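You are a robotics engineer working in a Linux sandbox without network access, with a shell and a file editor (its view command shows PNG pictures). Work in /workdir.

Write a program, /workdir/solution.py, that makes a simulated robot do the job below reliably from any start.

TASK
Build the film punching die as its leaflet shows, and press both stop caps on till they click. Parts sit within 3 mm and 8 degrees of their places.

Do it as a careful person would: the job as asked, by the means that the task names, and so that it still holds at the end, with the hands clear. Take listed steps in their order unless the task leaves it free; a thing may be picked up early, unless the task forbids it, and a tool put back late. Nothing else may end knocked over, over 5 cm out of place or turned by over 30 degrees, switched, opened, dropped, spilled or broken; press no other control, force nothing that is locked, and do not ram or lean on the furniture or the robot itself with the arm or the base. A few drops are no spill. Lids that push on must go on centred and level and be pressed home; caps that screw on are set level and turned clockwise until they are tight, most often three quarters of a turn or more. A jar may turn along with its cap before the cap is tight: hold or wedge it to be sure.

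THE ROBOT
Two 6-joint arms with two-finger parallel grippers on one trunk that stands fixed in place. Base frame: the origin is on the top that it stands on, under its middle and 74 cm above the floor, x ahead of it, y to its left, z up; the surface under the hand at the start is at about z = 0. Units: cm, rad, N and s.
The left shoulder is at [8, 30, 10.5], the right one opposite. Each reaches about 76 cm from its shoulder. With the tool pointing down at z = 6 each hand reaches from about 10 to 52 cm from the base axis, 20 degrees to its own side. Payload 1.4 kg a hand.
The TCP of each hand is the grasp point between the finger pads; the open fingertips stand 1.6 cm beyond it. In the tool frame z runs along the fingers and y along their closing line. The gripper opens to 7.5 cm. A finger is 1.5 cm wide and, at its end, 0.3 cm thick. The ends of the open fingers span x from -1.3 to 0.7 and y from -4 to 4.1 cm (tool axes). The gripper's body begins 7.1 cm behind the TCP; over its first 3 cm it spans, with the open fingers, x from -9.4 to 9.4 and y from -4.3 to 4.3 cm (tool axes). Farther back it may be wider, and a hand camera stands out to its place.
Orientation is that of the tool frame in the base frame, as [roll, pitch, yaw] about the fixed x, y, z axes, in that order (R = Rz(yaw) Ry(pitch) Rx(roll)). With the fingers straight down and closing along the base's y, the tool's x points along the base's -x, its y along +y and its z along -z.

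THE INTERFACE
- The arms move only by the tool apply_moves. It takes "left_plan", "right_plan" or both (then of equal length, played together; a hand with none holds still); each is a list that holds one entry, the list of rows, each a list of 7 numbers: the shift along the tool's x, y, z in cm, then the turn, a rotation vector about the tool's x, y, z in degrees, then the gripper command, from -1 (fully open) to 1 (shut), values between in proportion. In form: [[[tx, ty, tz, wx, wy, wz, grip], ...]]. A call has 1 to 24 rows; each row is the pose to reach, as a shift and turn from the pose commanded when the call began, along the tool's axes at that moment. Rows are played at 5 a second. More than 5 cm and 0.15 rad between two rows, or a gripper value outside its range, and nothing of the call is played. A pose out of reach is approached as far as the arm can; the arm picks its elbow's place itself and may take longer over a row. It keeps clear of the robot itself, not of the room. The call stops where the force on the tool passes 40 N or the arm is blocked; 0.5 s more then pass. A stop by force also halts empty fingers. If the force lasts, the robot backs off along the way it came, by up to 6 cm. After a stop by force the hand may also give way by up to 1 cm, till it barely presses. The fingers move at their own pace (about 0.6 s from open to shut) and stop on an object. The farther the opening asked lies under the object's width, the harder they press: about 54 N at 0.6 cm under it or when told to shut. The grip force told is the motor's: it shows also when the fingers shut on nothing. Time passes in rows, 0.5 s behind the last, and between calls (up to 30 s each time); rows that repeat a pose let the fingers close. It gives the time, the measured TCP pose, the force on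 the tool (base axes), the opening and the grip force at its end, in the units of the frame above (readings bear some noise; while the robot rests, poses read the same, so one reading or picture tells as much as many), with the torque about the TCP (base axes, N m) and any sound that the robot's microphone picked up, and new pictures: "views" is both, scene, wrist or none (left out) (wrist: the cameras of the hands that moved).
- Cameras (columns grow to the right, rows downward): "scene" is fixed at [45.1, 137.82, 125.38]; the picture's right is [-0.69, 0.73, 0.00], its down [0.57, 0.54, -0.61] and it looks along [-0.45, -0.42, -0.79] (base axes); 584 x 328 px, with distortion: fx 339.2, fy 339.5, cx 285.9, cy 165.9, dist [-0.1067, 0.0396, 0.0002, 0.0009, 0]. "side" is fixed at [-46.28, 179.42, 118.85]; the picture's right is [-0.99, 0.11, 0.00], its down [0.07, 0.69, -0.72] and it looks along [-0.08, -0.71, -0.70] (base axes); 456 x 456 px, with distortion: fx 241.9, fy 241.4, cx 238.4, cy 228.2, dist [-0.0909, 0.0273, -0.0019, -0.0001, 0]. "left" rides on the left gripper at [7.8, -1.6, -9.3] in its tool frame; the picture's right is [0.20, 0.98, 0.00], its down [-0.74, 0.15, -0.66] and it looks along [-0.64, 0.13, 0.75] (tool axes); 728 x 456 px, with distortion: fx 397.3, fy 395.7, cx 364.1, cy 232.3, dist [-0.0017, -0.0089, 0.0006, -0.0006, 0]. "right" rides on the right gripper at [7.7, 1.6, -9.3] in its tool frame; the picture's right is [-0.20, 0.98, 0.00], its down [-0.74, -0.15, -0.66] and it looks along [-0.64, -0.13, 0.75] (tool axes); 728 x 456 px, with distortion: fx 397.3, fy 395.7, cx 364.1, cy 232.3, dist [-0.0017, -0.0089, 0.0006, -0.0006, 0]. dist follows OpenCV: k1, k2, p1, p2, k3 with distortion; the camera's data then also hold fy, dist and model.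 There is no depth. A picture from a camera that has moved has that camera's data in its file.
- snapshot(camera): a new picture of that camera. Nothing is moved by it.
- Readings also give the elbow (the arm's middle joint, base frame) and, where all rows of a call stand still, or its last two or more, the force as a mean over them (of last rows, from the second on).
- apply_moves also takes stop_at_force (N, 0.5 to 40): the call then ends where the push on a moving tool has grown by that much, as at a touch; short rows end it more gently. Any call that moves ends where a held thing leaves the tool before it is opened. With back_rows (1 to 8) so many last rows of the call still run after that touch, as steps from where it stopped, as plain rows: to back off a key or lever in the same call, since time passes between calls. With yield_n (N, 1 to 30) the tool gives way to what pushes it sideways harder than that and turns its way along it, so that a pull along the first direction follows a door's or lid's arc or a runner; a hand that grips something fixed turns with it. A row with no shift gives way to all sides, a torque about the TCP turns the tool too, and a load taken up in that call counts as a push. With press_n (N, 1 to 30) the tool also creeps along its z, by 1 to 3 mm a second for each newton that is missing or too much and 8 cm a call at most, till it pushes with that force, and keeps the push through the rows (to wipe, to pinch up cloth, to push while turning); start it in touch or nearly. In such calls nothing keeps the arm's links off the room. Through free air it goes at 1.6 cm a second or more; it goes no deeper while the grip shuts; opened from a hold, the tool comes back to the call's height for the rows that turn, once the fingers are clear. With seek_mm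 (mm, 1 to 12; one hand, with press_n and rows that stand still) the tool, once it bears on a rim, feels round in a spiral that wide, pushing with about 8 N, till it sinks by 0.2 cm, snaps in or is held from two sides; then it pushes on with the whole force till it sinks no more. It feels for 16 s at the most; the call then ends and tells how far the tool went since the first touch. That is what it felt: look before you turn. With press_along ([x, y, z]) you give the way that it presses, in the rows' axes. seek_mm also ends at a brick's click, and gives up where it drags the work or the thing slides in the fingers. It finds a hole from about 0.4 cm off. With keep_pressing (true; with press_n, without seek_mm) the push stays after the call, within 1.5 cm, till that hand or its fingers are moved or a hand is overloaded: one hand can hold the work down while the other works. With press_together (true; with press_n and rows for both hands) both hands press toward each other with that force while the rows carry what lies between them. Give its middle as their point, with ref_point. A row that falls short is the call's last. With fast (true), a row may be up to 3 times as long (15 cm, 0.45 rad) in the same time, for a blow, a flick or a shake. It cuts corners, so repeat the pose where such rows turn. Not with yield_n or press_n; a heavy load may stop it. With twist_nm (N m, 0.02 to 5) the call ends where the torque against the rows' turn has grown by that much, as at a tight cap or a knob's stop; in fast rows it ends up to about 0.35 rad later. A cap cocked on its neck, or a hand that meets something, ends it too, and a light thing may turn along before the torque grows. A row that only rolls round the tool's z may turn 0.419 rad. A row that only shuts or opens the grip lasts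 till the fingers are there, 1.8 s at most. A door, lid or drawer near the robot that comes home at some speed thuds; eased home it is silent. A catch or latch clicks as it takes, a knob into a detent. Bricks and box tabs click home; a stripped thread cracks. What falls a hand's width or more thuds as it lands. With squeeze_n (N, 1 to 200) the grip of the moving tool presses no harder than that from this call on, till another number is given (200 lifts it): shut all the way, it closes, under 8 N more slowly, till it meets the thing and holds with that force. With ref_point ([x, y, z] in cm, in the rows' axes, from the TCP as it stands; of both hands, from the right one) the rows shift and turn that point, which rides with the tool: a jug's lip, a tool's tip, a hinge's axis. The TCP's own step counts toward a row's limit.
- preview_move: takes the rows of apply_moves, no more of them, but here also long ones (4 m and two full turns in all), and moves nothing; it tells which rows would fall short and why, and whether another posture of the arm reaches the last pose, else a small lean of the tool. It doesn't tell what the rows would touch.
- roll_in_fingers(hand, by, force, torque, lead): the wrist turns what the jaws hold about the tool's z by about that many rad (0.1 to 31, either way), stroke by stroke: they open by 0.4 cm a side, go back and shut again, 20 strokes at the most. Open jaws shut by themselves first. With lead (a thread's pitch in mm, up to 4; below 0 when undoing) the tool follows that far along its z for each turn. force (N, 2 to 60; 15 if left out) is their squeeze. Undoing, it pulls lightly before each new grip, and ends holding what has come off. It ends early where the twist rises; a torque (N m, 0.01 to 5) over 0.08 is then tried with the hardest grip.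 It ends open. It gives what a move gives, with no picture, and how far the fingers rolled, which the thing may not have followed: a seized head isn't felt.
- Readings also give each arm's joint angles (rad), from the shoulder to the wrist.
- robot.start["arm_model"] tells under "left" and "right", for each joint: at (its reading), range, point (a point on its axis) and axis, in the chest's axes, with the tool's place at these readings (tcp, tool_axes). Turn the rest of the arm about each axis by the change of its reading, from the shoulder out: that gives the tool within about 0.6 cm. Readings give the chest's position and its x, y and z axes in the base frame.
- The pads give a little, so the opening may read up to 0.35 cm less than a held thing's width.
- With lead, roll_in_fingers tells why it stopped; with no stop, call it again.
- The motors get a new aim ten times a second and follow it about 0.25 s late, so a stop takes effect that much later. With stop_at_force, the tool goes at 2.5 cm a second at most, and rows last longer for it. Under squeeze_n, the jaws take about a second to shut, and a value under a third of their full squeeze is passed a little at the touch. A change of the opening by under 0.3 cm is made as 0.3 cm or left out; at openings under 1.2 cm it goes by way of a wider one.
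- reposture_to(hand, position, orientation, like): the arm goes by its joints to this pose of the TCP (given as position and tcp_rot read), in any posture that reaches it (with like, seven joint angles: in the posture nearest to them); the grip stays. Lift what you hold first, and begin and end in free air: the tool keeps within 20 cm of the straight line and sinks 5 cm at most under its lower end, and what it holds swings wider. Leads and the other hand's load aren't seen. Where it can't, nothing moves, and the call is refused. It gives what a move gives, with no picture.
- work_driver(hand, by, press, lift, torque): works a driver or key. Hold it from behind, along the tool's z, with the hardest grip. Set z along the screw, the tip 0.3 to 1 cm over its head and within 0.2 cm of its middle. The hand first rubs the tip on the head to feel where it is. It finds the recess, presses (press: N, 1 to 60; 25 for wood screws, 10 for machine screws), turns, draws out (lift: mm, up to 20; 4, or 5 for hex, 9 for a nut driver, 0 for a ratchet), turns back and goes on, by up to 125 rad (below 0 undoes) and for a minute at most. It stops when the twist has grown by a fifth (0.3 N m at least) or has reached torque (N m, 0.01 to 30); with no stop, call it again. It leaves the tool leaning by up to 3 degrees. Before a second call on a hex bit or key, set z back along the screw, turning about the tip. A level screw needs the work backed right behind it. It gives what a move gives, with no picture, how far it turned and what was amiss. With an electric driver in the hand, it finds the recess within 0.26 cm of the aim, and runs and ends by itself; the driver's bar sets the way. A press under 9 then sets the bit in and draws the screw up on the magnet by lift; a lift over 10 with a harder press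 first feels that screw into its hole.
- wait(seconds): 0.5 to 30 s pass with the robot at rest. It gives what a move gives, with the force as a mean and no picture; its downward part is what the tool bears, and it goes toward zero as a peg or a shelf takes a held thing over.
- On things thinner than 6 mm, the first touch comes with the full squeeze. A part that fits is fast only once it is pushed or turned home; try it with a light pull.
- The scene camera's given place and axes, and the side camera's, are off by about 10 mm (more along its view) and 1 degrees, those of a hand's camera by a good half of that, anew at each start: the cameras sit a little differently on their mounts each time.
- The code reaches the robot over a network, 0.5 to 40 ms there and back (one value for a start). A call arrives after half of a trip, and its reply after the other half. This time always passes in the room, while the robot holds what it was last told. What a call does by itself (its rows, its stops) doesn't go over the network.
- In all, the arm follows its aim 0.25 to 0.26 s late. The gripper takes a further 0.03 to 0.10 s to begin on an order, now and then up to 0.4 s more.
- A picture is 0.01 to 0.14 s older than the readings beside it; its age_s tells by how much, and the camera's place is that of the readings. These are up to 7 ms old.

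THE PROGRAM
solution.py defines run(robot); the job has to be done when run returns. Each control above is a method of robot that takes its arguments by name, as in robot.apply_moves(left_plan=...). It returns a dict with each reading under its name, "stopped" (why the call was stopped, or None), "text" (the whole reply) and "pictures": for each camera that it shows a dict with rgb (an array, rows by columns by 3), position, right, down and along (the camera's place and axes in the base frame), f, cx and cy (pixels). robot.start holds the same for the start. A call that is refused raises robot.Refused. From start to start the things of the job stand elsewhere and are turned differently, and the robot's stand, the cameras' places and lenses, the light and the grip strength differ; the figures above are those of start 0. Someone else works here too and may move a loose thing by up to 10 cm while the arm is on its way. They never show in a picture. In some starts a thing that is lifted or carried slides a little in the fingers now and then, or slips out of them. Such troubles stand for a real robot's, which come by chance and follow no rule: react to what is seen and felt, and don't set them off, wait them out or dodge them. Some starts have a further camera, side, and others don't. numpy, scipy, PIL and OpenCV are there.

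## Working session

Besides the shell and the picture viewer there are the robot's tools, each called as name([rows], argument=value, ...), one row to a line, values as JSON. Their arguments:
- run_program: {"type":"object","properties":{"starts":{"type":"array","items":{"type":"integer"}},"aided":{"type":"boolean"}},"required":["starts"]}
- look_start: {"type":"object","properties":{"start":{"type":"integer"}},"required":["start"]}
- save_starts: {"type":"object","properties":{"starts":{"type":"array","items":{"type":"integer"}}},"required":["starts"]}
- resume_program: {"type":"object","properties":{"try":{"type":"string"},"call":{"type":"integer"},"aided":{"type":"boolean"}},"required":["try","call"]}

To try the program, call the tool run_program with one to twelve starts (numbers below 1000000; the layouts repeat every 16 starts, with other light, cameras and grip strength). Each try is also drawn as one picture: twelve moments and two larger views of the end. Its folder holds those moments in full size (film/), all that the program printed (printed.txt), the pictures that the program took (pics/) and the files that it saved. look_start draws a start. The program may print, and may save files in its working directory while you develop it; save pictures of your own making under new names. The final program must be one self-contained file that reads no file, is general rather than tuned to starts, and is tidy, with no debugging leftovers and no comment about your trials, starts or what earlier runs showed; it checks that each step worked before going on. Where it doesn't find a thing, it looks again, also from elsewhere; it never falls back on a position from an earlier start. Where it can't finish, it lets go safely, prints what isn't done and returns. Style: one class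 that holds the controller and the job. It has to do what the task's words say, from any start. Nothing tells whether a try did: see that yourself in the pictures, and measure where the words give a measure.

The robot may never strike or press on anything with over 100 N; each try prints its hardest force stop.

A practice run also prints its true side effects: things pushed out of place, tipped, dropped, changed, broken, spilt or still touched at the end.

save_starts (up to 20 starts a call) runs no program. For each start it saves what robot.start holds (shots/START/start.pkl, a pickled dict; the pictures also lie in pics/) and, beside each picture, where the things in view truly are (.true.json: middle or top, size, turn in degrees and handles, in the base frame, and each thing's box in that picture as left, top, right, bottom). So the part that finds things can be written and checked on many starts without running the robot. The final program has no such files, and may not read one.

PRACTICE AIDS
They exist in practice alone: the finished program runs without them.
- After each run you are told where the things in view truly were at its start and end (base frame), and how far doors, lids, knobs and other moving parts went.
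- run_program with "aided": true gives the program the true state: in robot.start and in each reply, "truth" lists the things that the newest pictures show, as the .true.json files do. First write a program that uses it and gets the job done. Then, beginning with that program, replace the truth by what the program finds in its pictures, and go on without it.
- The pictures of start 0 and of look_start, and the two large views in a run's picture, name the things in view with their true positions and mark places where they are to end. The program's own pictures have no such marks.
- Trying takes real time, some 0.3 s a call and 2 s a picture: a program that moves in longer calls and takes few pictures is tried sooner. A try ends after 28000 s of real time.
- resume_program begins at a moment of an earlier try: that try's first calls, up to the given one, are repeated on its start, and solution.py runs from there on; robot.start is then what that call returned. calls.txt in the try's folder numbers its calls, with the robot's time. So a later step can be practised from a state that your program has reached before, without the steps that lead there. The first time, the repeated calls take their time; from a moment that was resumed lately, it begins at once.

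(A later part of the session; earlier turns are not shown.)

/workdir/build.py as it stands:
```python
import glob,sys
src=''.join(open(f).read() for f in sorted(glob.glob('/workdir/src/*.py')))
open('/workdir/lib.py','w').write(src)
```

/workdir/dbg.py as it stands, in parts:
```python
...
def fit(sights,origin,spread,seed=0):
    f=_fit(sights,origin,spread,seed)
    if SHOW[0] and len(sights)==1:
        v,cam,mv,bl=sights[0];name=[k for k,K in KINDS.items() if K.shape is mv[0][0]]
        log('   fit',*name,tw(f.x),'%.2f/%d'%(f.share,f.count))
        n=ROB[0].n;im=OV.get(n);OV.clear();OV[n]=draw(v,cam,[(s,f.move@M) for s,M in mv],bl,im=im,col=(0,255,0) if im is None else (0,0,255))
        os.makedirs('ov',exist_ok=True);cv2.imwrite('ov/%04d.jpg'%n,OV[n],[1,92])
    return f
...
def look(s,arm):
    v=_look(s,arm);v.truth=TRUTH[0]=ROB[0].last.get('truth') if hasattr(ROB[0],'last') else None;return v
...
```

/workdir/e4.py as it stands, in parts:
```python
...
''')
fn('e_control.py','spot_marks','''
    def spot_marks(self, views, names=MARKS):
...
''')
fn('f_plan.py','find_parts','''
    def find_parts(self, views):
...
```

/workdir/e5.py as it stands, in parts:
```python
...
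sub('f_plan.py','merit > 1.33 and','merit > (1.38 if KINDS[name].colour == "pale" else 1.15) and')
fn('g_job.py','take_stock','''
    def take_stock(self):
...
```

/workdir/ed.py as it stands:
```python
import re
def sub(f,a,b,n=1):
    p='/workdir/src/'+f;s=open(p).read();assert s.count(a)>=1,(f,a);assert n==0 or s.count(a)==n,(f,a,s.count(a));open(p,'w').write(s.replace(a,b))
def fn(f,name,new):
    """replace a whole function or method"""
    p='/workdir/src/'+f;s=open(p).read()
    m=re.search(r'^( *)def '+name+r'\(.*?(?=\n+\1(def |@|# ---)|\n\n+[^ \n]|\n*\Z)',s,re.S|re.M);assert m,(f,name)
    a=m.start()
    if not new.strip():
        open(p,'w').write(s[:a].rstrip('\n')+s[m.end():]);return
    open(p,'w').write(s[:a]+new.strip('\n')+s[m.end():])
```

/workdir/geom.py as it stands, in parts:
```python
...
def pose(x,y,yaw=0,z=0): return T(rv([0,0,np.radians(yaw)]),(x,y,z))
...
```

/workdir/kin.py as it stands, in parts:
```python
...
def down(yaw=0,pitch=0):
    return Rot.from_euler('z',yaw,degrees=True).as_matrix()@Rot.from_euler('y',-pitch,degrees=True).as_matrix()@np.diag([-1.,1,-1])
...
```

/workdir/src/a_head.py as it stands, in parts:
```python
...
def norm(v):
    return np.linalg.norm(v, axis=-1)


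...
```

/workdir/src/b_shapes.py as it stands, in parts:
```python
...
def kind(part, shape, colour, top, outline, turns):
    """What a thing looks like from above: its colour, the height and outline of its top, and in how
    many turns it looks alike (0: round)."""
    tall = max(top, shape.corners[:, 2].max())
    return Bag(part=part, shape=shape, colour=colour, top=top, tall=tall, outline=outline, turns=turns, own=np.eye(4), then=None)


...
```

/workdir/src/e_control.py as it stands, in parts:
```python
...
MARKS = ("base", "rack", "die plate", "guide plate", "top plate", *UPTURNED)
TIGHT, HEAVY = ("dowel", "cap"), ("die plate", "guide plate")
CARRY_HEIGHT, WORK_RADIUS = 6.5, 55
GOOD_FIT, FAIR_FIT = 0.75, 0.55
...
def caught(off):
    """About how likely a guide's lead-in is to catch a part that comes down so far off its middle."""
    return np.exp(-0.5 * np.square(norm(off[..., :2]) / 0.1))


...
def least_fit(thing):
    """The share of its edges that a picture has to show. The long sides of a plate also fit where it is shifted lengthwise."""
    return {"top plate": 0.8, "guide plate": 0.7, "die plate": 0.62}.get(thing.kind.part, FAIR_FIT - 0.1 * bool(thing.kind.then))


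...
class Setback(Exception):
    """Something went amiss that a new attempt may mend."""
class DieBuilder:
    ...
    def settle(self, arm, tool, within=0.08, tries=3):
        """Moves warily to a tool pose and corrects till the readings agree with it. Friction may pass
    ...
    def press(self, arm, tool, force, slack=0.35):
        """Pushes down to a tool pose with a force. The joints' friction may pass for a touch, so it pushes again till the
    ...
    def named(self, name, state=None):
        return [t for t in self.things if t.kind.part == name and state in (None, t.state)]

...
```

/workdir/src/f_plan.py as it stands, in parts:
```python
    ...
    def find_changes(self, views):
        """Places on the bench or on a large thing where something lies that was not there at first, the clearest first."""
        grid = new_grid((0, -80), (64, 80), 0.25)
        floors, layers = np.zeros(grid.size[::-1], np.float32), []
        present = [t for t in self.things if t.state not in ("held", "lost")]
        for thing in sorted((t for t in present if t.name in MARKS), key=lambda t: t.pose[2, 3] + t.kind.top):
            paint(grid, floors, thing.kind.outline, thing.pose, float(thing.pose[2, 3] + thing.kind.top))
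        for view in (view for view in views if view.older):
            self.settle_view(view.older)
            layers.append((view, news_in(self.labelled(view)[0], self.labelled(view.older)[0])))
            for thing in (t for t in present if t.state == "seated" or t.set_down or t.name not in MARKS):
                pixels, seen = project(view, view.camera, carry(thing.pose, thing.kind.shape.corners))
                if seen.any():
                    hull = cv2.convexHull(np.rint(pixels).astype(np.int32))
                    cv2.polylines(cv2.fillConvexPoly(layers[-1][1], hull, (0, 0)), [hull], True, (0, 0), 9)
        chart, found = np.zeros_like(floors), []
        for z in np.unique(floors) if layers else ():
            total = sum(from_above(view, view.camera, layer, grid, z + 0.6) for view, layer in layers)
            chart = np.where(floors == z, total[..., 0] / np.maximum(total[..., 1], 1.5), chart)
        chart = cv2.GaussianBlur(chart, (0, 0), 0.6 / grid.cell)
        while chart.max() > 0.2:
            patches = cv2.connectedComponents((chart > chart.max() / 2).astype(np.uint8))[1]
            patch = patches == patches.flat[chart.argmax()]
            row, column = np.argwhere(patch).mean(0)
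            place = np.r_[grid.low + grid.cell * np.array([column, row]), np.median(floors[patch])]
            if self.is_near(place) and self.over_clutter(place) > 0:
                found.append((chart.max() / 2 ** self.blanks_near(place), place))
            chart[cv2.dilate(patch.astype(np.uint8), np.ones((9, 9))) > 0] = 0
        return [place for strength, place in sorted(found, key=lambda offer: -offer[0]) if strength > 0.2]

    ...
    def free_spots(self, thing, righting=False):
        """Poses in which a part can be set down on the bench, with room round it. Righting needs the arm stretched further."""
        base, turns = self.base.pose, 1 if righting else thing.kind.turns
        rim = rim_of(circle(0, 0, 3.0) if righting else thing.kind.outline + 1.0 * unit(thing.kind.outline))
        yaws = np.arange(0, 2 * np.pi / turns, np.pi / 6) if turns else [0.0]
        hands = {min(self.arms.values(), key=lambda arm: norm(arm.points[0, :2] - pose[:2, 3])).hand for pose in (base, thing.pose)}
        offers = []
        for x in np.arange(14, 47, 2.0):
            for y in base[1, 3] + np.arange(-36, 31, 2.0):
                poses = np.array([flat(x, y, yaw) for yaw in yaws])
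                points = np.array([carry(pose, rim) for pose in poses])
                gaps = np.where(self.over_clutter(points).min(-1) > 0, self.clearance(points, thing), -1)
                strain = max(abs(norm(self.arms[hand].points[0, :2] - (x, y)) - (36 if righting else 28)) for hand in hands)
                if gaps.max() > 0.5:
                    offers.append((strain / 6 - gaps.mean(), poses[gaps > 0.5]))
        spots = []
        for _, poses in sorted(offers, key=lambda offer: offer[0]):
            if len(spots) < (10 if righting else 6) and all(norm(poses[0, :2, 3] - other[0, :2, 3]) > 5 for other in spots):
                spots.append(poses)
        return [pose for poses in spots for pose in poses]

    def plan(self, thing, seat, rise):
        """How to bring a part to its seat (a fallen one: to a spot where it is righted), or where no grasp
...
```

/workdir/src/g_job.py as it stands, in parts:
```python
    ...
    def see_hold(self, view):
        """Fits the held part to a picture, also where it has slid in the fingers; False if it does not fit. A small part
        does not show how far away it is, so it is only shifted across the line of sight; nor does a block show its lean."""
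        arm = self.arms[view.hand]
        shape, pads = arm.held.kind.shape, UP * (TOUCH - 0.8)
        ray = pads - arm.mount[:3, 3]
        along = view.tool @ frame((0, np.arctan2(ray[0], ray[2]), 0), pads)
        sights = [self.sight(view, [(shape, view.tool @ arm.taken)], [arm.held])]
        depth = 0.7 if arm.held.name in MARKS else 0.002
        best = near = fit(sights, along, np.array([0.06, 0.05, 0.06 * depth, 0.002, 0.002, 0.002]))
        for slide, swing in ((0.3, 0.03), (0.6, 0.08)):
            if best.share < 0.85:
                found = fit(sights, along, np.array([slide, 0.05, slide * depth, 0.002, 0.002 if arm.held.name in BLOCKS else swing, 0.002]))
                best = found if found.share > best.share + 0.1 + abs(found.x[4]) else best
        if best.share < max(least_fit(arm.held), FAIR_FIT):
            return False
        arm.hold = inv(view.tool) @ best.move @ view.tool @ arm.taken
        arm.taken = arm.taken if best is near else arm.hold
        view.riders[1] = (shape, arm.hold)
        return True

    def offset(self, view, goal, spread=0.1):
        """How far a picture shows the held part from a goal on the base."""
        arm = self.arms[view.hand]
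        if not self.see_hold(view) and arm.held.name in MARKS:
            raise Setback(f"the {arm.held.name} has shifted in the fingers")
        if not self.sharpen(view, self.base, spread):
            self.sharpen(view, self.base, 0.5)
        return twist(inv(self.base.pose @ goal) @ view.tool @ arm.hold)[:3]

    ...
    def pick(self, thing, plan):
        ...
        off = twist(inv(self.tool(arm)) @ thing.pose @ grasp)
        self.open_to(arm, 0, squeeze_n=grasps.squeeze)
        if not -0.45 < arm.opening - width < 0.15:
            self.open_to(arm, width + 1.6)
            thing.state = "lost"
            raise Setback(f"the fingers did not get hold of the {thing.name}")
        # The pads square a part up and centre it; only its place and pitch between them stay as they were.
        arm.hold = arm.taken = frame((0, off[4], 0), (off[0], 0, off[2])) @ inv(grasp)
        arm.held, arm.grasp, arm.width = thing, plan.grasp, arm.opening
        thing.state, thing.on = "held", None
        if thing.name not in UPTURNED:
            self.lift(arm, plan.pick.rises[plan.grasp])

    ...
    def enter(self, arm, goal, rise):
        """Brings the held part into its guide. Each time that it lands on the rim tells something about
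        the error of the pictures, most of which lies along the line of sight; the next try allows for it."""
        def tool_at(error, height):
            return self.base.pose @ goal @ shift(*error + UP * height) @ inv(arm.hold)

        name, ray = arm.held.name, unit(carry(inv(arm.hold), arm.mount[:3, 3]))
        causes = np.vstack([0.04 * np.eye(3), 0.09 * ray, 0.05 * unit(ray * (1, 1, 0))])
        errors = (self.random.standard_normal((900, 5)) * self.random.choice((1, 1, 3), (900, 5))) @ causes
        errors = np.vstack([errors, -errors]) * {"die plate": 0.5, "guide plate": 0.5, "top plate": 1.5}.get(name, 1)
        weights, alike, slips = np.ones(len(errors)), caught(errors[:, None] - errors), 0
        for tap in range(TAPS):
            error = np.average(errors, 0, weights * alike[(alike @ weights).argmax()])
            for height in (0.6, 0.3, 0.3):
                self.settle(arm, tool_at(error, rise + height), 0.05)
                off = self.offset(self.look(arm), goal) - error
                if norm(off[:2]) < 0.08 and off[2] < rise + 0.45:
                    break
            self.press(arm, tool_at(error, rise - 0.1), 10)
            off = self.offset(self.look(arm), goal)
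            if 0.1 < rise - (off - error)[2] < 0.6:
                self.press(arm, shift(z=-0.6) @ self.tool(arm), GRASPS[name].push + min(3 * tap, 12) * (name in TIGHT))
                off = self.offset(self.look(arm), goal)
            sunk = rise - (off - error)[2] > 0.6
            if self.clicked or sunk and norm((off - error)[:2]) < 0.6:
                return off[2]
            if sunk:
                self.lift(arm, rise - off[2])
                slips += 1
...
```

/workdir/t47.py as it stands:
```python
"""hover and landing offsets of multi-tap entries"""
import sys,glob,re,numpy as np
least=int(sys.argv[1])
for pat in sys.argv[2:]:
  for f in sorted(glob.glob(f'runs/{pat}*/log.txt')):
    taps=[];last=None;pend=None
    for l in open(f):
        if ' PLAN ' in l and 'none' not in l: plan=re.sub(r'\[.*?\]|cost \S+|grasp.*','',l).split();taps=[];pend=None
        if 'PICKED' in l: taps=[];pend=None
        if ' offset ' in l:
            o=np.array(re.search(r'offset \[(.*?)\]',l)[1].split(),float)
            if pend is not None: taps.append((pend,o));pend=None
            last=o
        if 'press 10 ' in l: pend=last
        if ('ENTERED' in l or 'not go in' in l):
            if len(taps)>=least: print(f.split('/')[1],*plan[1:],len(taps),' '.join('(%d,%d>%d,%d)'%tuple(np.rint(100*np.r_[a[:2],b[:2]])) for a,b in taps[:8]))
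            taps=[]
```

```bash
cd /workdir; cp -r src src_old12; cat > edit5.py <<'EOF'
from ed import *
sub('g_job.py','''        if best.share < max(least_fit(arm.held), FAIR_FIT):
            return False
        arm.hold = inv(view.tool) @ best.move @ view.tool @ arm.taken
        arm.taken = arm.taken if best is near else arm.hold
        view.riders[1] = (shape, arm.hold)
        return True
''','''        arm.misfits = arm.misfits + 1 if best.share < max(least_fit(arm.held), FAIR_FIT) else 0
        if not arm.misfits:
            arm.hold = inv(view.tool) @ best.move @ view.tool @ arm.taken
            arm.taken = arm.taken if best is near else arm.hold
            view.riders[1] = (shape, arm.hold)
''')
sub('g_job.py','''        """Fits the held part to a picture, also where it has slid in the fingers; False if it does not fit. A small part
        does not show how far away it is, so it is only shifted across the line of sight; nor does a block show its lean."""''',
'''        """Fits the held part to a picture, also where it has slid in the fingers, and counts the pictures in a row that do not fit. A small
        part does not show how far away it is, so it is only shifted across the line of sight; nor does a block show its lean."""''')
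sub('g_job.py','''        if not self.see_hold(view) and arm.held.name in MARKS:
''','''        self.see_hold(view)
        if arm.misfits and arm.held.name in MARKS:
''')
sub('g_job.py','''arm.held, arm.grasp, arm.width = thing, plan.grasp, arm.opening''','''arm.held, arm.grasp, arm.width, arm.misfits = thing, plan.grasp, arm.opening, 0''')
sub('g_job.py','''        the error of the pictures, most of which lies along the line of sight; the next try allows for it."""''',
'''        the error of the pictures, most of which lies along the line of sight, and about how the arm drifts on its way down."""''')
sub('g_job.py','''        weights, alike, slips = np.ones(len(errors)), caught(errors[:, None] - errors), 0
''','''        weights, alike, drifts, slips = np.ones(len(errors)), caught(errors[:, None] - errors), [np.zeros(3)], 0
''')
sub('g_job.py','''            for height in (0.6, 0.3, 0.3):
                self.settle(arm, tool_at(error, rise + height), 0.05)
                off = self.offset(self.look(arm), goal) - error
                if norm(off[:2]) < 0.08 and off[2] < rise + 0.45:
                    break
            self.press(arm, tool_at(error, rise - 0.1), 10)
            off = self.offset(self.look(arm), goal)
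''','''            aim = error - np.mean(drifts, 0)
            for height in (0.6, 0.3, 0.3):
                self.settle(arm, tool_at(aim, rise + height), 0.05)
                off = self.offset(self.look(arm), goal) - aim
                if norm(off[:2]) < 0.08 and off[2] < rise + 0.45:
                    break
            if arm.misfits > 1 and arm.held.troubles < 2:
                arm.held.troubles += 1
                raise Setback(f"the {name} has shifted in the fingers")
            self.press(arm, tool_at(aim, rise - 0.1), 10)
            off = self.offset(self.look(arm), goal)
            drifts.append(np.clip(off - aim, -0.25, 0.25) * (1, 1, 0))
''')
sub('f_plan.py','''key=lambda offer: -offer[0]) if strength > 0.2]''','''key=lambda offer: -offer[0]) if strength > 0.07]''')
sub('e_control.py','''CARRY_HEIGHT, WORK_RADIUS = 6.5, 55''','''CARRY_HEIGHT, WORK_RADIUS = 6.5, 49''')
sub('f_plan.py','''                if gaps.max() > 0.5:
''','''                if gaps.max() > 0.5 and all(norm(t.pose[:2, 3] - (x, y)) > 5 for t in self.named(thing.kind.part, "lost")):
''')
EOF
python3 edit5.py; python3 build.py; grep -n "see_hold" src/*.py dbg.py
```

```text
src/g_job.py:48:    def see_hold(self, view):
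src/g_job.py:71:        self.see_hold(view)
src/g_job.py:194:        self.see_hold(self.learn(arm))
dbg.py:134:wrap('see_hold',_c_see)
dbg.py:164:wrap('see_hold',_keep_hold)
```

run_program(starts=[337,338,340,341,343,344], aided=true)

```text
start 337: the program ran to its end; ended at 1619 s after 1565 calls; force stops 2, the hardest at 44 N; side effects: pd dowel0 is still touched; picture: runs/055_start337/film.png
truly, at the start (base frame, cm): black die plate middle [35.2, 36.0, 0.5], turned 3.0 degrees; brass guide plate middle [12.7, 6.4, 0.4], turned -174.0 degrees; red top plate middle [41.1, 12.6, 0.6], turned 70.0 degrees; window punch middle [25.7, 27.8, 1.7], turned 27.0 degrees; yellow die spring middle [36.4, -3.6, 1.9], turned 118.0 degrees; yellow die spring middle [36.2, -14.5, 1.9], turned 96.0 degrees; cracked screen middle [25.5, -29.5, 1.6], turned -87.0 degrees; silver thumb nut middle [28.0, -43.4, 4.9], turned -90.0 degrees; black front bezel middle [28.0, -49.0, 3.8], turned -90.0 degrees; new screen middle [28.0, -49.0, 2.6], turned -90.0 degrees; panel back case middle [28.0, -49.0, 2.9], turned -90.0 degrees; display leaflet middle [58.9, -49.0, 13.3], turned -90.0 degrees; silver thumb nut middle [28.0, -54.6, 4.9], turned -90.0 degrees; punching die leaflet middle [60.2, 3.4, 13.3], turned -83.0 degrees; scrap tray middle [31.5, -69.0, 1.1], turned -90.0 degrees
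truly, at the end (base frame, cm): black die plate middle [35.2, 36.0, 0.5], turned 3.0 degrees; brass guide plate middle [12.7, 6.4, 0.4], turned -174.0 degrees; red top plate middle [41.1, 12.6, 0.6], turned 70.0 degrees; window punch middle [25.7, 27.8, 1.7], turned 27.0 degrees; square punch middle [16.4, -5.9, 1.7], turned 11.0 degrees; pilot punch middle [8.0, -13.3, 1.7], turned -142.0 degrees; steel dowel middle [27.5, 15.4, 5.6], turned -123.0 degrees; yellow die spring middle [36.4, -3.6, 1.9], turned 118.0 degrees; steel dowel middle [23.9, -12.4, 2.0], turned -90.0 degrees; yellow die spring middle [36.2, -14.5, 1.9], turned 96.0 degrees; black stop cap middle [41.9, -2.4, 0.9], turned -146.0 degrees; black stop cap middle [14.8, -13.5, 0.9], turned -162.0 degrees; silver thumb nut middle [28.0, -43.4, 4.9], turned -90.0 degrees; black front bezel middle [28.0, -49.0, 3.8], turned -90.0 degrees; clear cover window middle [28.0, -49.0, 3.2], turned -90.0 degrees; silver thumb nut middle [28.0, -54.6, 4.9], turned -90.0 degrees
Trying again: the dowel does not go in.
Trying again: the dowel does not go in.
Trying again: the dowel does not go in.
Trying again: the dowel does not go in.
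Trying again: the dowel does not go in.
Trying again: the dowel has shifted in the fingers.
aborted

start 338: the program ran to its end; ended at 894 s after 634 calls; force stops 0; side effects: none; picture: runs/055_start338/film.png
truly, at the start (base frame, cm): black die plate middle [36.4, 55.6, 0.5], turned 81.0 degrees; brass guide plate middle [15.8, 46.7, 0.4], turned 17.0 degrees; red top plate middle [38.5, 33.1, 0.6], turned -88.0 degrees; window punch middle [38.3, 19.4, 1.7], turned -102.0 degrees; yellow die spring middle [48.3, 23.4, 1.9], turned -82.0 degrees; black stop cap middle [42.9, 20.6, 0.9], turned -64.0 degrees; black front bezel middle [28.0, -29.0, 3.8], turned -90.0 degrees; display leaflet middle [58.9, -29.0, 13.3], turned -90.0 degrees; punching die leaflet middle [62.2, 37.5, 13.3], turned -90.0 degrees; scrap tray middle [31.5, -49.0, 1.1], turned -90.0 degrees; cracked screen middle [25.5, -9.5, 1.6], turned -87.0 degrees
truly, at the end (base frame, cm): black die plate middle [27.5, 30.5, 2.7], turned -90.0 degrees; brass guide plate middle [27.5, 30.5, 3.6], turned -91.0 degrees; red top plate middle [27.5, 30.5, 6.6], turned -90.0 degrees; window punch middle [26.8, 28.5, 4.2], turned -91.0 degrees; square punch middle [27.2, 31.7, 4.2], turned 90.0 degrees; yellow die spring middle [27.5, 22.7, 4.1], turned 66.0 degrees; yellow die spring middle [27.5, 38.3, 4.1], turned -51.0 degrees; black stop cap middle [27.5, 22.7, 8.2], turned 71.0 degrees; black stop cap middle [27.5, 38.3, 8.2], turned 116.0 degrees; black front bezel middle [28.0, -29.0, 3.8], turned -90.0 degrees; cracked screen middle [25.5, -9.5, 1.6], turned -87.0 degrees; scrap tray middle [31.5, -49.0, 1.1], turned -90.0 degrees; display leaflet middle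 [58.9, -29.0, 13.3], turned -90.0 degrees; punching die leaflet middle [62.2, 37.5, 13.3], turned -90.0 degrees
Trying again: the pilot punch has shifted in the fingers.
The die is built and both caps have clicked.

start 340: the program ran to its end; ended at 1715 s after 1315 calls; force stops 3, the hardest at 74 N; side effects: none; picture: runs/055_start340/film.png
truly, at the start (base frame, cm): black die plate middle [37.5, 20.1, 0.5], turned -155.0 degrees; brass guide plate middle [10.2, 5.5, 0.4], turned 75.0 degrees; red top plate middle [38.0, -0.1, 0.6], turned -87.0 degrees; window punch middle [44.0, -20.5, 1.7], turned 136.0 degrees; square punch middle [17.7, -2.9, 1.7], turned -13.0 degrees; yellow die spring middle [45.6, 12.1, 1.9], turned 103.0 degrees; yellow die spring middle [44.6, -2.8, 1.9], turned -173.0 degrees; black stop cap middle [39.8, -14.5, 0.9], turned -137.0 degrees; black stop cap middle [11.2, -16.3, 0.9], turned -41.0 degrees; cracked screen middle [25.5, -39.5, 1.6], turned -87.0 degrees; red plug middle [34.0, 46.3, 0.6], turned 180.0 degrees; blue plug middle [29.9, 44.3, 0.6], turned -180.0 degrees; yellow plug middle [21.7, 43.5, 0.6], turned 180.0 degrees; silver thumb nut middle [28.0, -53.4, 4.9], turned -90.0 degrees; green plug middle [17.6, 44.8, 0.6], turned 180.0 degrees; punching die leaflet middle [58.3, 6.6, 13.3], turned -90.0 degrees
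truly, at the end (base frame, cm): black die plate middle [27.5, 0.5, 2.7], turned -90.0 degrees; brass guide plate middle [27.5, 0.6, 3.6], turned -90.0 degrees; red top plate middle [38.0, -0.1, 0.6], turned -87.0 degrees; window punch middle [44.0, -20.5, 1.7], turned 136.0 degrees; square punch middle [17.7, -2.9, 1.7], turned -13.0 degrees; pilot punch middle [12.7, -10.4, 0.7], turned 129.0 degrees; steel dowel middle [27.5, -4.5, 2.8], turned 52.0 degrees; yellow die spring middle [45.6, 12.1, 1.9], turned 103.0 degrees; steel dowel middle [27.5, 5.5, 2.8], turned -149.0 degrees; yellow die spring middle [44.6, -2.8, 1.9], turned -173.0 degrees; black stop cap middle [39.8, -14.5, 0.9], turned -137.0 degrees; black stop cap middle [11.2, -16.3, 0.9], turned -41.0 degrees; blue plug middle [29.9, 44.3, 0.6], turned -180.0 degrees; yellow plug middle [21.7, 43.5, 0.6], turned 180.0 degrees; red plug middle [34.0, 46.3, 0.6], turned 180.0 degrees; green plug middle [17.6, 44.8, 0.6], turned 180.0 degrees
Trying again: the dowel does not go in.
Trying again: the dowel is not in its guide.
Trying again: the dowel does not go in.
Trying again: the dowel is not where it was seen.
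Trying again: the lying dowel is not where it was seen.
Trying again: the pilot punch does not go in.
aborted

start 341: the program ran to its end; ended at 1081 s after 886 calls; force stops 0; side effects: none; picture: runs/055_start341/film.png
truly, at the start (base frame, cm): black die plate middle [26.0, 60.5, 0.5], turned 130.0 degrees; brass guide plate middle [13.0, 45.6, 0.4], turned -73.0 degrees; red top plate middle [38.7, 54.0, 0.6], turned -91.0 degrees; window punch middle [39.0, 26.0, 1.7], turned 60.0 degrees; yellow die spring middle [49.0, 12.4, 1.9], turned 126.0 degrees; black stop cap middle [39.5, 40.1, 0.9], turned 122.0 degrees; scrap tray middle [31.5, -39.0, 1.1], turned -90.0 degrees; black front bezel middle [28.0, -19.0, 3.8], turned -90.0 degrees; new screen middle [28.0, -19.0, 2.6], turned -90.0 degrees; panel back case middle [28.0, -19.0, 2.9], turned -90.0 degrees; display leaflet middle [58.9, -19.0, 13.3], turned -90.0 degrees; punching die leaflet middle [59.2, 42.2, 13.3], turned -82.0 degrees; cracked screen middle [25.5, 0.5, 1.6], turned -87.0 degrees
truly, at the end (base frame, cm): black die plate middle [27.5, 40.5, 2.7], turned -90.0 degrees; brass guide plate middle [27.5, 40.4, 3.6], turned -90.0 degrees; red top plate middle [27.5, 40.5, 6.6], turned -90.0 degrees; window punch middle [26.8, 38.5, 4.2], turned -90.0 degrees; black stop cap middle [27.5, 32.7, 8.2], turned 130.0 degrees; black front bezel middle [28.0, -19.0, 3.8], turned -90.0 degrees; new screen middle [28.0, -19.0, 2.6], turned -90.0 degrees; panel back case middle [28.0, -19.0, 2.9], turned -90.0 degrees; scrap tray middle [31.5, -39.0, 1.1], turned -90.0 degrees; display leaflet middle [58.9, -19.0, 13.3], turned -90.0 degrees; punching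 die leaflet middle [59.2, 42.2, 13.3], turned -82.0 degrees; cracked screen middle [25.7, 0.1, 1.6], turned -87.0 degrees
Trying again: the die plate is not where it was seen.
The die is built and both caps have clicked.

start 343: the program ran to its end; ended at 1421 s after 1081 calls; force stops 0; side effects: none; picture: runs/055_start343/film.png
truly, at the start (base frame, cm): black die plate middle [32.2, 23.4, 0.5], turned 108.0 degrees; brass guide plate middle [17.6, 21.3, 0.4], turned 164.0 degrees; red top plate middle [42.7, 3.4, 0.6], turned -80.0 degrees; window punch middle [40.2, -17.8, 1.7], turned -163.0 degrees; pilot punch middle [47.0, -12.9, 1.7], turned 24.0 degrees; yellow die spring middle [14.1, -1.9, 1.9], turned 38.0 degrees; yellow die spring middle [20.6, -11.8, 1.9], turned 4.0 degrees; black stop cap middle [51.0, -22.3, 0.9], turned 17.0 degrees; cracked screen middle [25.5, -39.5, 1.6], turned -87.0 degrees; red plug middle [34.0, 46.3, 0.6], turned 180.0 degrees; blue plug middle [29.9, 44.3, 0.6], turned -180.0 degrees; black plug middle [25.8, 45.5, 0.6], turned 180.0 degrees; yellow plug middle [21.7, 43.5, 0.6], turned 180.0 degrees; punching die leaflet middle [61.3, 9.6, 13.3], turned -88.0 degrees; black front bezel middle [28.0, -59.0, 3.8], turned -90.0 degrees; new screen middle [28.0, -59.0, 2.6], turned -90.0 degrees
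truly, at the end (base frame, cm): black die plate middle [27.5, 0.4, 2.7], turned -90.0 degrees; brass guide plate middle [27.5, 0.4, 3.6], turned -90.0 degrees; red top plate middle [27.5, 0.5, 6.6], turned -90.0 degrees; window punch middle [26.8, -1.5, 4.2], turned 90.0 degrees; yellow die spring middle [27.5, 8.3, 4.1], turned -142.0 degrees; yellow die spring middle [27.6, -7.3, 4.1], turned -53.0 degrees; black stop cap middle [27.5, 8.3, 8.2], turned -24.0 degrees; cracked screen middle [25.5, -39.5, 1.6], turned -87.0 degrees; yellow plug middle [21.7, 43.5, 0.6], turned 180.0 degrees; blue plug middle [29.9, 44.3, 0.6], turned -180.0 degrees; black plug middle [25.8, 45.5, 0.6], turned 180.0 degrees; red plug middle [34.0, 46.3, 0.6], turned 180.0 degrees; silver thumb nut middle [28.0, -53.4, 4.9], turned -90.0 degrees; black front bezel middle [28.0, -59.0, 3.8], turned -90.0 degrees; new screen middle [28.0, -59.0, 2.6], turned -90.0 degrees; panel back case middle [28.0, -59.0, 2.9], turned -90.0 degrees
Trying again: the dowel has shifted in the fingers.
Trying again: the dowel has shifted in the fingers.
Trying again: the dowel is not where it was seen.
Trying again: the square punch has shifted in the fingers.
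The die is built and both caps have clicked.

start 344: the program ran to its end; ended at 1406 s after 1149 calls; force stops 0; side effects: none; picture: runs/055_start344/film.png
truly, at the start (base frame, cm): black die plate middle [32.4, 19.5, 0.5], turned 71.0 degrees; brass guide plate middle [13.5, 3.7, 0.4], turned 109.0 degrees; red top plate middle [43.7, 4.1, 0.6], turned -86.0 degrees; window punch middle [43.2, -33.8, 1.7], turned 30.0 degrees; yellow die spring middle [38.7, -20.5, 1.9], turned -87.0 degrees; yellow die spring middle [6.2, -10.1, 1.9], turned -156.0 degrees; black stop cap middle [36.9, 7.6, 0.9], turned -21.0 degrees; black stop cap middle [42.5, -23.3, 0.9], turned 6.0 degrees; cracked screen middle [25.5, -39.5, 1.6], turned -87.0 degrees; red plug middle [34.0, 46.3, 0.6], turned 180.0 degrees; yellow plug middle [21.7, 43.5, 0.6], turned 180.0 degrees; silver thumb nut middle [28.0, -53.4, 4.9], turned -90.0 degrees; black front bezel middle [28.0, -59.0, 3.8], turned -90.0 degrees; clear cover window middle [28.0, -59.0, 3.2], turned -90.0 degrees; new screen middle [28.0, -59.0, 2.6], turned -90.0 degrees; panel back case middle [28.0, -59.0, 2.9], turned -90.0 degrees
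truly, at the end (base frame, cm): black die plate middle [27.5, 0.5, 2.7], turned -90.0 degrees; brass guide plate middle [6.8, 7.0, 0.4], turned 114.0 degrees; red top plate middle [43.7, 4.1, 0.6], turned -86.0 degrees; window punch middle [43.2, -33.8, 1.7], turned 30.0 degrees; yellow die spring middle [38.7, -20.5, 1.9], turned -87.0 degrees; steel dowel middle [27.5, 5.5, 2.8], turned 166.0 degrees; yellow die spring middle [6.2, -10.1, 1.9], turned -156.0 degrees; black stop cap middle [36.9, 7.6, 0.9], turned -21.0 degrees; black stop cap middle [42.5, -23.3, 0.9], turned 6.0 degrees; cracked screen middle [25.5, -39.5, 1.6], turned -87.0 degrees; silver thumb nut middle [28.0, -53.4, 4.9], turned -90.0 degrees; black front bezel middle [28.0, -59.0, 3.8], turned -90.0 degrees; clear cover window middle [28.0, -59.0, 3.2], turned -90.0 degrees; new screen middle [28.0, -59.0, 2.6], turned -90.0 degrees; panel back case middle [28.0, -59.0, 2.9], turned -90.0 degrees; yellow plug middle [21.7, 43.5, 0.6], turned 180.0 degrees
Trying again: the dowel does not go in.
Trying again: the dowel does not go in.
Trying again: the dowel does not go in.
Trying again: the dowel has shifted in the fingers.
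Trying again: the dowel is not where it was seen.
Trying again: the guide plate is not where it was seen.
aborted
```

```bash
cd /workdir; python3 t47.py 3 055 | cut -c1-250; grep -n "passed\|force on the tool\|blocked" runs/055_start340/log.txt runs/055_start337/log.txt | cut -c1-220 | head -20
```

```text
055_start337 dowel left pitch 0.35 14 (20,-14>37,-31) (11,-18>41,-47) (15,-21>44,-49) (18,-17>43,-46) (17,-18>55,-44) (10,-20>34,-41) (19,-12>48,-46) (13,-14>37,-43)
055_start337 dowel left pitch 0.35 14 (-2,-5>20,-24) (6,-10>33,-28) (13,-7>22,-27) (1,-6>20,-36) (16,-2>23,-29) (6,-8>21,-35) (10,-9>24,-30) (12,-3>33,-45)
055_start337 dowel left pitch 0.35 14 (-6,-4>-19,-20) (-2,-11>-25,-36) (12,-19>-21,-36) (8,-25>-4,-47) (32,-25>38,-60) (-2,-12>-19,-34) (6,-16>-19,-33) (8,-15>-26,-36)
055_start337 dowel left pitch 0.35 14 (0,-10>29,-21) (8,-6>33,-35) (4,-8>26,-33) (0,-16>31,-46) (11,-8>28,-45) (13,-5>32,-25) (4,-9>33,-30) (10,-8>32,-35)
055_start337 dowel left pitch 0.35 14 (-5,-5>14,-18) (4,-1>25,-22) (0,-7>18,-22) (4,-4>27,-33) (3,-7>19,-23) (1,-3>29,-39) (5,-6>22,-28) (-1,-8>40,-24)
055_start340 dowel left pitch 0.35 14 (2,-2>10,-12) (1,2>-1,-20) (11,-2>34,-23) (3,1>18,-28) (-2,-6>17,-21) (3,1>23,-34) (-2,-10>22,-36) (4,-1>27,-34)
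055_start340 dowel left pitch 0.35 14 (-4,-8>-10,-30) (14,-29>-20,-44) (80,-8>121,-71) (-13,-14>-21,-42) (2,-24>-14,-47) (-6,-7>-23,-47) (6,-21>8,-56) (6,-15>-27,-49)
055_start340 pilot punch right pitch 0.35 14 (-3,-1>11,-11) (-5,2>-1,-4) (-22,8>3,-9) (-14,11>-1,1) (-12,6>9,-6) (-18,8>-20,7) (-11,5>3,-11) (-10,10>-24,19)
055_start341 pilot punch left pitch 0.35 13 (11,-1>17,-15) (-3,6>12,-14) (-14,14>-8,5) (6,19>12,13) (-10,7>-13,12) (-6,16>12,5) (-16,3>-1,-12) (-9,18>-6,14)
055_start341 window punch left pitch -0.35 4 (-9,1>13,19) (-5,-11>-14,0) (6,1>15,11) (-7,-12>7,-10)
055_start343 pilot punch right pitch 0.55 4 (-3,-18>-7,-12) (10,14>25,6) (-12,7>-19,23) (-8,-10>-23,-10)
055_start344 dowel left pitch 0.35 14 (11,-11>24,-33) (6,-21>20,-42) (11,-17>38,-54) (4,-21>31,-58) (5,-20>42,-56) (8,-21>26,-50) (4,-20>36,-51) (10,-18>32,-50)
055_start344 dowel left pitch 0.35 14 (9,-4>17,-24) (15,-2>30,-26) (2,-9>16,-35) (4,-10>32,-49) (9,-12>32,-49) (-1,-13>41,-41) (1,-12>23,-48) (6,-15>46,-43)
055_start344 dowel left pitch 0.35 14 (-7,-20>-21,-36) (-1,-24>-17,-50) (7,-25>-6,-52) (9,-19>2,-60) (8,-25>-1,-55) (6,-22>4,-62) (12,-28>11,-69) (-1,-19>-3,-65)
runs/055_start340/log.txt:392:[327]    >> stopped in row 13 (left hand): the force on the tool passed its limit at 74 N (the readings are from after the stop)
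runs/055_start340/log.txt:393:[328]    >> stopped in row 13 (left hand): the force on the tool passed its limit at 42 N (the readings are from after the stop)
runs/055_start340/log.txt:1158:[1109]    >> stopped in row 14 (right hand): the force on the tool passed its limit at 40 N (the readings are from after the stop)
runs/055_start337/log.txt:2013:[1560]    >> stopped in row 10 (left hand): the force on the tool passed its limit at 44 N (the readings are from after the stop)
runs/055_start337/log.txt:2020:[1562]    >> stopped in row 9 (left hand): the force on the tool passed its limit at 44 N (the readings are from after the stop)
```

```bash
cd /workdir; grep -n "STEP\|SEARCH\|CHANGES\|SETBACK\|PLAN\|PUT ASIDE\|IDENT" runs/055_start340/log.txt | cut -c1-190; grep -n "STEP\|SEARCH\|CHANGES\|SETBACK\|PLAN\|PUT ASIDE\|IDENT" runs/055_start344/log.txt | cut -c1-190 | tail -12
```

```text
3:[28] STEP 0 dowel t=50 real 81
4:[30] PLAN dowel [ 23.95 -17.17] left cost 2.6 pitch 0.35 grasp 155 163 
331:[264] SETBACK the dowel does not go in
332:[266] PUT ASIDE
340:[285] PLAN dowel [15.96 15.13] left cost 1.0 pitch 0.35 grasp 3 163 
400:[331] SETBACK the dowel is not in its guide
401:[334] PUT ASIDE
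409:[349] PLAN dowel [28.08 25.23] left cost 1.2 pitch 0.35 grasp 163 131 
782:[608] SETBACK the dowel does not go in
783:[610] PUT ASIDE
791:[627] PLAN dowel [28.08 31.32] left cost 1.2 pitch 0.35 grasp 43 163 
809:[630] SETBACK the dowel is not where it was seen
810:[634] PLAN dowel [ 24.14 -21.62] right cost 4.6 pitch 0.00 grasp 8 168 
864:[677] STEP 1 dowel t=799 real 1113
865:[677] SEARCH dowel 0
866:[687] CHANGES [array([29.88, 31.62,  0.  ])]
867:[693] IDENTIFIED [29.88 31.62  0.  ] lying dowel [29.56 31.97] 28 TRUE [30.5, 30.9, 0.4] yaw 117.0 tilt 90
868:[697] PLAN lying dowel [29.56 31.97] left cost 3.0 pitch 0.00 grasp 0 6 STAGE [20.   17.29] lying dowel
884:[728] PLAN lying dowel [19.93 17.35] left cost 5.4 pitch -0.62 grasp 5 5 STAGE [24.  16.9] dowel
920:[734] SETBACK the lying dowel is not where it was seen
921:[736] SEARCH dowel 0
922:[745] CHANGES [array([25.81, 14.29,  0.  ]), array([12.74,  7.84,  0.8 ])]
923:[751] IDENTIFIED [25.81 14.29  0.  ] lying dowel [25.76 14.18] 60 TRUE [26.2, 13.3, 0.4] yaw -31.0 tilt 90
924:[755] PLAN lying dowel [25.76 14.18] left cost 2.3 pitch 0.00 grasp 0 0 STAGE [26.   25.32] lying dowel
939:[786] PLAN lying dowel [25.87 25.17] left cost 5.9 pitch -0.62 grasp 11 5 STAGE [26.   16.91] dowel
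970:[824] IDENTIFIED [25.99 17.33  0.  ] dowel [26.1  17.41] 0 TRUE [26.6, 16.4, 2.0] yaw 78.0 tilt 0
971:[826] PLAN dowel [26.1  17.41] left cost -4.6 pitch -0.35 grasp 44 28 
1024:[872] STEP 2 die plate t=1125 real 1425
1025:[879] PLAN die plate [36.9  21.19] left cost 2.1 pitch 0.00 grasp 24 24 STAGE [28.   29.23] die plate
1036:[909] PLAN die plate [27.95 29.23] left cost 3.1 pitch 0.00 grasp 0 0 
1070:[949] STEP 3 guide plate t=1233 real 1553
1071:[965] PLAN guide plate [9.82 6.1 ] left cost 5.0 pitch 0.55 grasp 39 39 STAGE [28.   23.26] guide plate
1082:[996] PLAN guide plate [28.03 23.27] left cost 3.2 pitch 0.00 grasp 0 0 
1114:[1033] STEP 4 pilot punch t=1342 real 1684
1115:[1033] SEARCH pilot punch 0
1116:[1060] CHANGES [array([28.29, -5.49,  2.21])]
1117:[1065] IDENTIFIED [28.29 -5.49  2.21] nothing TRUE [34.4, -22.1, 1.7] yaw 19.0 tilt 0
1119:[1068] PLAN pilot punch [ 34.86 -21.41] right cost -2.4 pitch 0.35 grasp 3 99 
1447:[1293] SETBACK the pilot punch does not go in
1448:[1295] PUT ASIDE
1456:[1311] PLAN pilot punch [14.04 -7.65] right cost -2.6 pitch 0.35 grasp 3 115 
1474:[1315] SETBACK the pilot punch is not where it was seen
1196:[954] PLAN lying dowel [27.62 26.01] left cost 2.1 pitch 0.00 grasp 0 6 STAGE [22.   17.19] lying dowel
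1211:[986] PLAN lying dowel [21.95 17.25] left cost 5.5 pitch -0.62 grasp 5 5 STAGE [26.2  31.55] dowel
1227:[1018] IDENTIFIED [25.96 31.36  0.  ] dowel [25.85 31.51] 0 TRUE [26.6, 30.7, 2.0] yaw 97.0 tilt 180
1228:[1020] PLAN dowel [25.85 31.51] left cost -5.0 pitch -0.35 grasp 140 28 
1277:[1071] STEP 2 die plate t=1276 real 1666
1278:[1073] PLAN die plate [32.02 20.37] left cost 3.4 pitch 0.00 grasp 0 0 
1315:[1116] STEP 3 guide plate t=1338 real 1742
1316:[1120] PLAN guide plate [13.51  4.09] left cost 1.9 pitch 0.00 grasp 24 24 STAGE [28.   23.18] guide plate
1334:[1123] SETBACK the guide plate is not where it was seen
1335:[1125] SEARCH guide plate 0
1337:[1142] PLAN guide plate [6.7  7.18] left cost 6.2 pitch 0.00 grasp 24 24 STAGE [28.   23.22] guide plate
1345:[1149] SETBACK the hand does not get to its place
```

```bash
cd /workdir; sed -n 4,150p runs/055_start337/log.txt | grep -v "   fit \|>> force" | cut -c1-170 | head -42; echo; sed -n 340,400p runs/055_start340/log.txt | grep -v "   fit " | cut -c1-170
```

```text
[30] PLAN dowel [24.81 -6.35] left cost 1.6 pitch 0.35 grasp 163 163 
[43] PICKED width 0.68 hold (-0.15 0.00 -0.20|-0.0 -0.4 0.0)
[47]   offset [ 0.07 -0.03  2.67] hold (-0.25 0.04 -0.28|-0.0 -0.3 0.0) TRUE [27.6, 15.5, 5.4] yaw -90.0 tilt 1
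[51]   offset [ 0.   -0.12  1.98] hold (-0.26 0.03 -0.29|-0.1 -0.3 0.0) TRUE [27.5, 15.4, 4.7] yaw -90.0 tilt 1
[55]   offset [ 0.26 -0.17  1.69] hold (-0.26 0.03 -0.29|-0.0 -0.3 0.0) TRUE [27.7, 15.4, 4.4] yaw -89.0 tilt 1
[59]   offset [ 0.2  -0.14  1.73] hold (-0.25 0.04 -0.28|-0.0 -0.3 0.0) TRUE [27.7, 15.4, 4.5] yaw -90.0 tilt 1
[60]    >> stopped in row 8 (left hand): force
[61]    >> stopped in row 6 (left hand): force
[61]   press 10 dz 0.13 F [-0.9  0.7 -1.6]
[62]   offset [ 0.37 -0.31  1.44] hold (-0.26 0.04 -0.29|-0.0 -0.3 0.0) TRUE [27.8, 15.2, 4.2] yaw -90.0 tilt 1
[67]   offset [ 0.05 -0.05  2.19] hold (-0.25 0.04 -0.28|-0.0 -0.3 0.0) TRUE [27.5, 15.5, 5.0] yaw -90.0 tilt 1
[71]   offset [ 0.13 -0.17  1.88] hold (-0.26 0.04 -0.29|-0.1 -0.3 0.0) TRUE [27.6, 15.4, 4.6] yaw -90.0 tilt 0
[75]   offset [ 0.11 -0.18  1.86] hold (-0.26 0.03 -0.29|-0.1 -0.3 0.0) TRUE [27.6, 15.4, 4.6] yaw -90.0 tilt 0
[76]    >> stopped in row 9 (left hand): force
[77]    >> stopped in row 7 (left hand): force
[77]   press 10 dz 0.13 F [-0.5 -0.2 -0.4]
[78]   offset [ 0.41 -0.47  1.44] hold (-0.26 0.04 -0.29|-0.0 -0.3 0.0) TRUE [27.9, 15.1, 4.2] yaw -90.0 tilt 1
[83]   offset [ 0.1  -0.02  2.26] hold (-0.26 0.03 -0.29|-0.1 -0.3 0.0) TRUE [27.6, 15.5, 5.0] yaw -90.0 tilt 0
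[87]   offset [ 0.09 -0.14  1.86] hold (-0.26 0.03 -0.29|-0.0 -0.3 0.0) TRUE [27.6, 15.4, 4.6] yaw -90.0 tilt 1
[91]   offset [ 0.15 -0.21  1.88] hold (-0.25 0.03 -0.28|-0.0 -0.3 0.0) TRUE [27.6, 15.4, 4.6] yaw -90.0 tilt 0
[92]    >> stopped in row 8 (left hand): force
[93]    >> stopped in row 8 (left hand): force
[93]   press 10 dz 0.11 F [-0.5 -0.2  0.9]
[94]   offset [ 0.44 -0.49  1.44] hold (-0.26 0.03 -0.29|-0.1 -0.3 0.0) TRUE [27.9, 15.1, 4.2] yaw -90.0 tilt 1
[99]   offset [0.09 0.02 2.34] hold (-0.25 0.04 -0.28|-0.0 -0.3 0.0) TRUE [27.6, 15.6, 5.1] yaw -90.0 tilt 1
[103]   offset [ 0.15 -0.15  1.94] hold (-0.25 0.03 -0.28|0.0 -0.3 -0.0) TRUE [27.6, 15.4, 4.7] yaw -90.0 tilt 0
[107]   offset [ 0.18 -0.17  1.88] hold (-0.26 0.04 -0.29|-0.0 -0.3 0.0) TRUE [27.6, 15.4, 4.6] yaw -90.0 tilt 0
[108]    >> stopped in row 8 (left hand): force
[109]    >> stopped in row 7 (left hand): force
[109]   press 10 dz 0.13 F [ 0.  -0.9  1.1]
[110]   offset [ 0.43 -0.46  1.45] hold (-0.26 0.04 -0.29|-0.1 -0.3 0.0) TRUE [27.8, 15.1, 4.2] yaw -90.0 tilt 2
[115]   offset [ 0.01 -0.03  2.33] hold (-0.26 0.04 -0.29|-0.0 -0.3 0.0) TRUE [27.5, 15.5, 5.1] yaw -90.0 tilt 0
[119]   offset [ 0.14 -0.16  1.93] hold (-0.25 0.04 -0.28|-0.0 -0.3 0.0) TRUE [27.6, 15.4, 4.7] yaw -90.0 tilt 0
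[123]   offset [ 0.17 -0.18  1.9 ] hold (-0.26 0.04 -0.29|-0.0 -0.3 0.0) TRUE [27.6, 15.4, 4.7] yaw -90.0 tilt 0
[124]    >> stopped in row 8 (left hand): force
[125]    >> stopped in row 7 (left hand): force
[125]   press 10 dz 0.13 F [ 0.2 -0.3  0.6]
[126]   offset [ 0.55 -0.44  1.44] hold (-0.26 0.04 -0.29|-0.1 -0.3 0.0) TRUE [28.0, 15.2, 4.2] yaw -90.0 tilt 2
[131]   offset [0.1  0.01 2.31] hold (-0.25 0.04 -0.28|-0.0 -0.3 0.0) TRUE [27.6, 15.6, 5.1] yaw -91.0 tilt 1
[135]   offset [ 0.13 -0.17  1.84] hold (-0.24 0.04 -0.28|-0.0 -0.3 0.0) TRUE [27.6, 15.4, 4.6] yaw -92.0 tilt 1
[139]   offset [ 0.1  -0.2   1.85] hold (-0.25 0.04 -0.28|-0.0 -0.3 0.0) TRUE [27.6, 15.4, 4.6] yaw -92.0 tilt 1
[140]    >> stopped in row 6 (left hand): force

[285] PLAN dowel [15.96 15.13] left cost 1.0 pitch 0.35 grasp 3 163 
[293]    >> stopped in row 8 (left hand): force
[294]    >> stopped in row 4 (left hand): force
[294]   press 9 dz 0.10 F [ 0.9 -0.7  0.8]
[301] PICKED width 0.65 hold (0.10 0.00 0.01|0.0 0.3 0.0)
[305]   offset [0.14 0.17 2.53] hold (0.08 0.02 -0.01|0.0 0.3 -0.0) TRUE [27.5, 5.8, 5.4] yaw -44.0 tilt 0
[309]   offset [0.09 0.09 1.98] hold (0.08 0.02 -0.01|0.0 0.3 -0.0) TRUE [27.5, 5.8, 4.9] yaw -44.0 tilt 0
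[313]   offset [-0.04 -0.02  1.58] hold (0.08 0.02 -0.01|-0.0 0.3 0.0) TRUE [27.4, 5.6, 4.5] yaw -44.0 tilt 0
[314]    >> stopped in row 10 (left hand): force
[315]    >> stopped in row 6 (left hand): force
[315]   press 10 dz -0.35 F [-1.7  2.7 -1.3]
[316]   offset [ 0.13 -0.2   0.97] hold (0.08 0.02 -0.01|0.0 0.3 -0.0) TRUE [27.5, 5.5, 3.8] yaw -44.0 tilt 1
[317]    >> stopped in row 10 (left hand): force
[318]    >> stopped in row 11 (left hand): force
[319]    >> stopped in row 11 (left hand): force
[319]   press 20 dz 0.27 F [ 1.  -1.4  1. ]
[320]   offset [ 0.21 -0.36  0.67] hold (0.06 0.03 -0.02|-0.0 0.3 0.0) TRUE [27.5, 5.4, 3.5] yaw -45.0 tilt 2
[320] ENTERED
[321]    >> stopped in row 10 (left hand): force
[322]    >> stopped in row 11 (left hand): force
[323]    >> stopped in row 11 (left hand): force
[323]   press 20 dz 0.62 F [0.3 0.8 2.3]
[324]   offset [ 0.43 -0.67  0.71] hold (0.03 0.03 -0.05|-0.0 0.3 0.0) TRUE [27.6, 5.4, 3.5] yaw -46.0 tilt 5
[325]    >> stopped in row 12 (left hand): force
[326]    >> stopped in row 12 (left hand): force
[327]    >> stopped in row 13 (left hand): the force on the tool passed its limit at 74 N (the readings are from after the stop)
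[328]    >> stopped in row 13 (left hand): the force on the tool passed its limit at 42 N (the readings are from after the stop)
[328]   press 30 dz -0.55 F [-1.   1.7  1.6]
[329]   offset [ 1.24 -1.96 -0.43] hold (0.03 0.03 -0.05|-0.0 0.3 0.0) TRUE [27.6, 5.3, 3.5] yaw -56.0 tilt 7
[331] SETBACK the dowel is not in its guide
```

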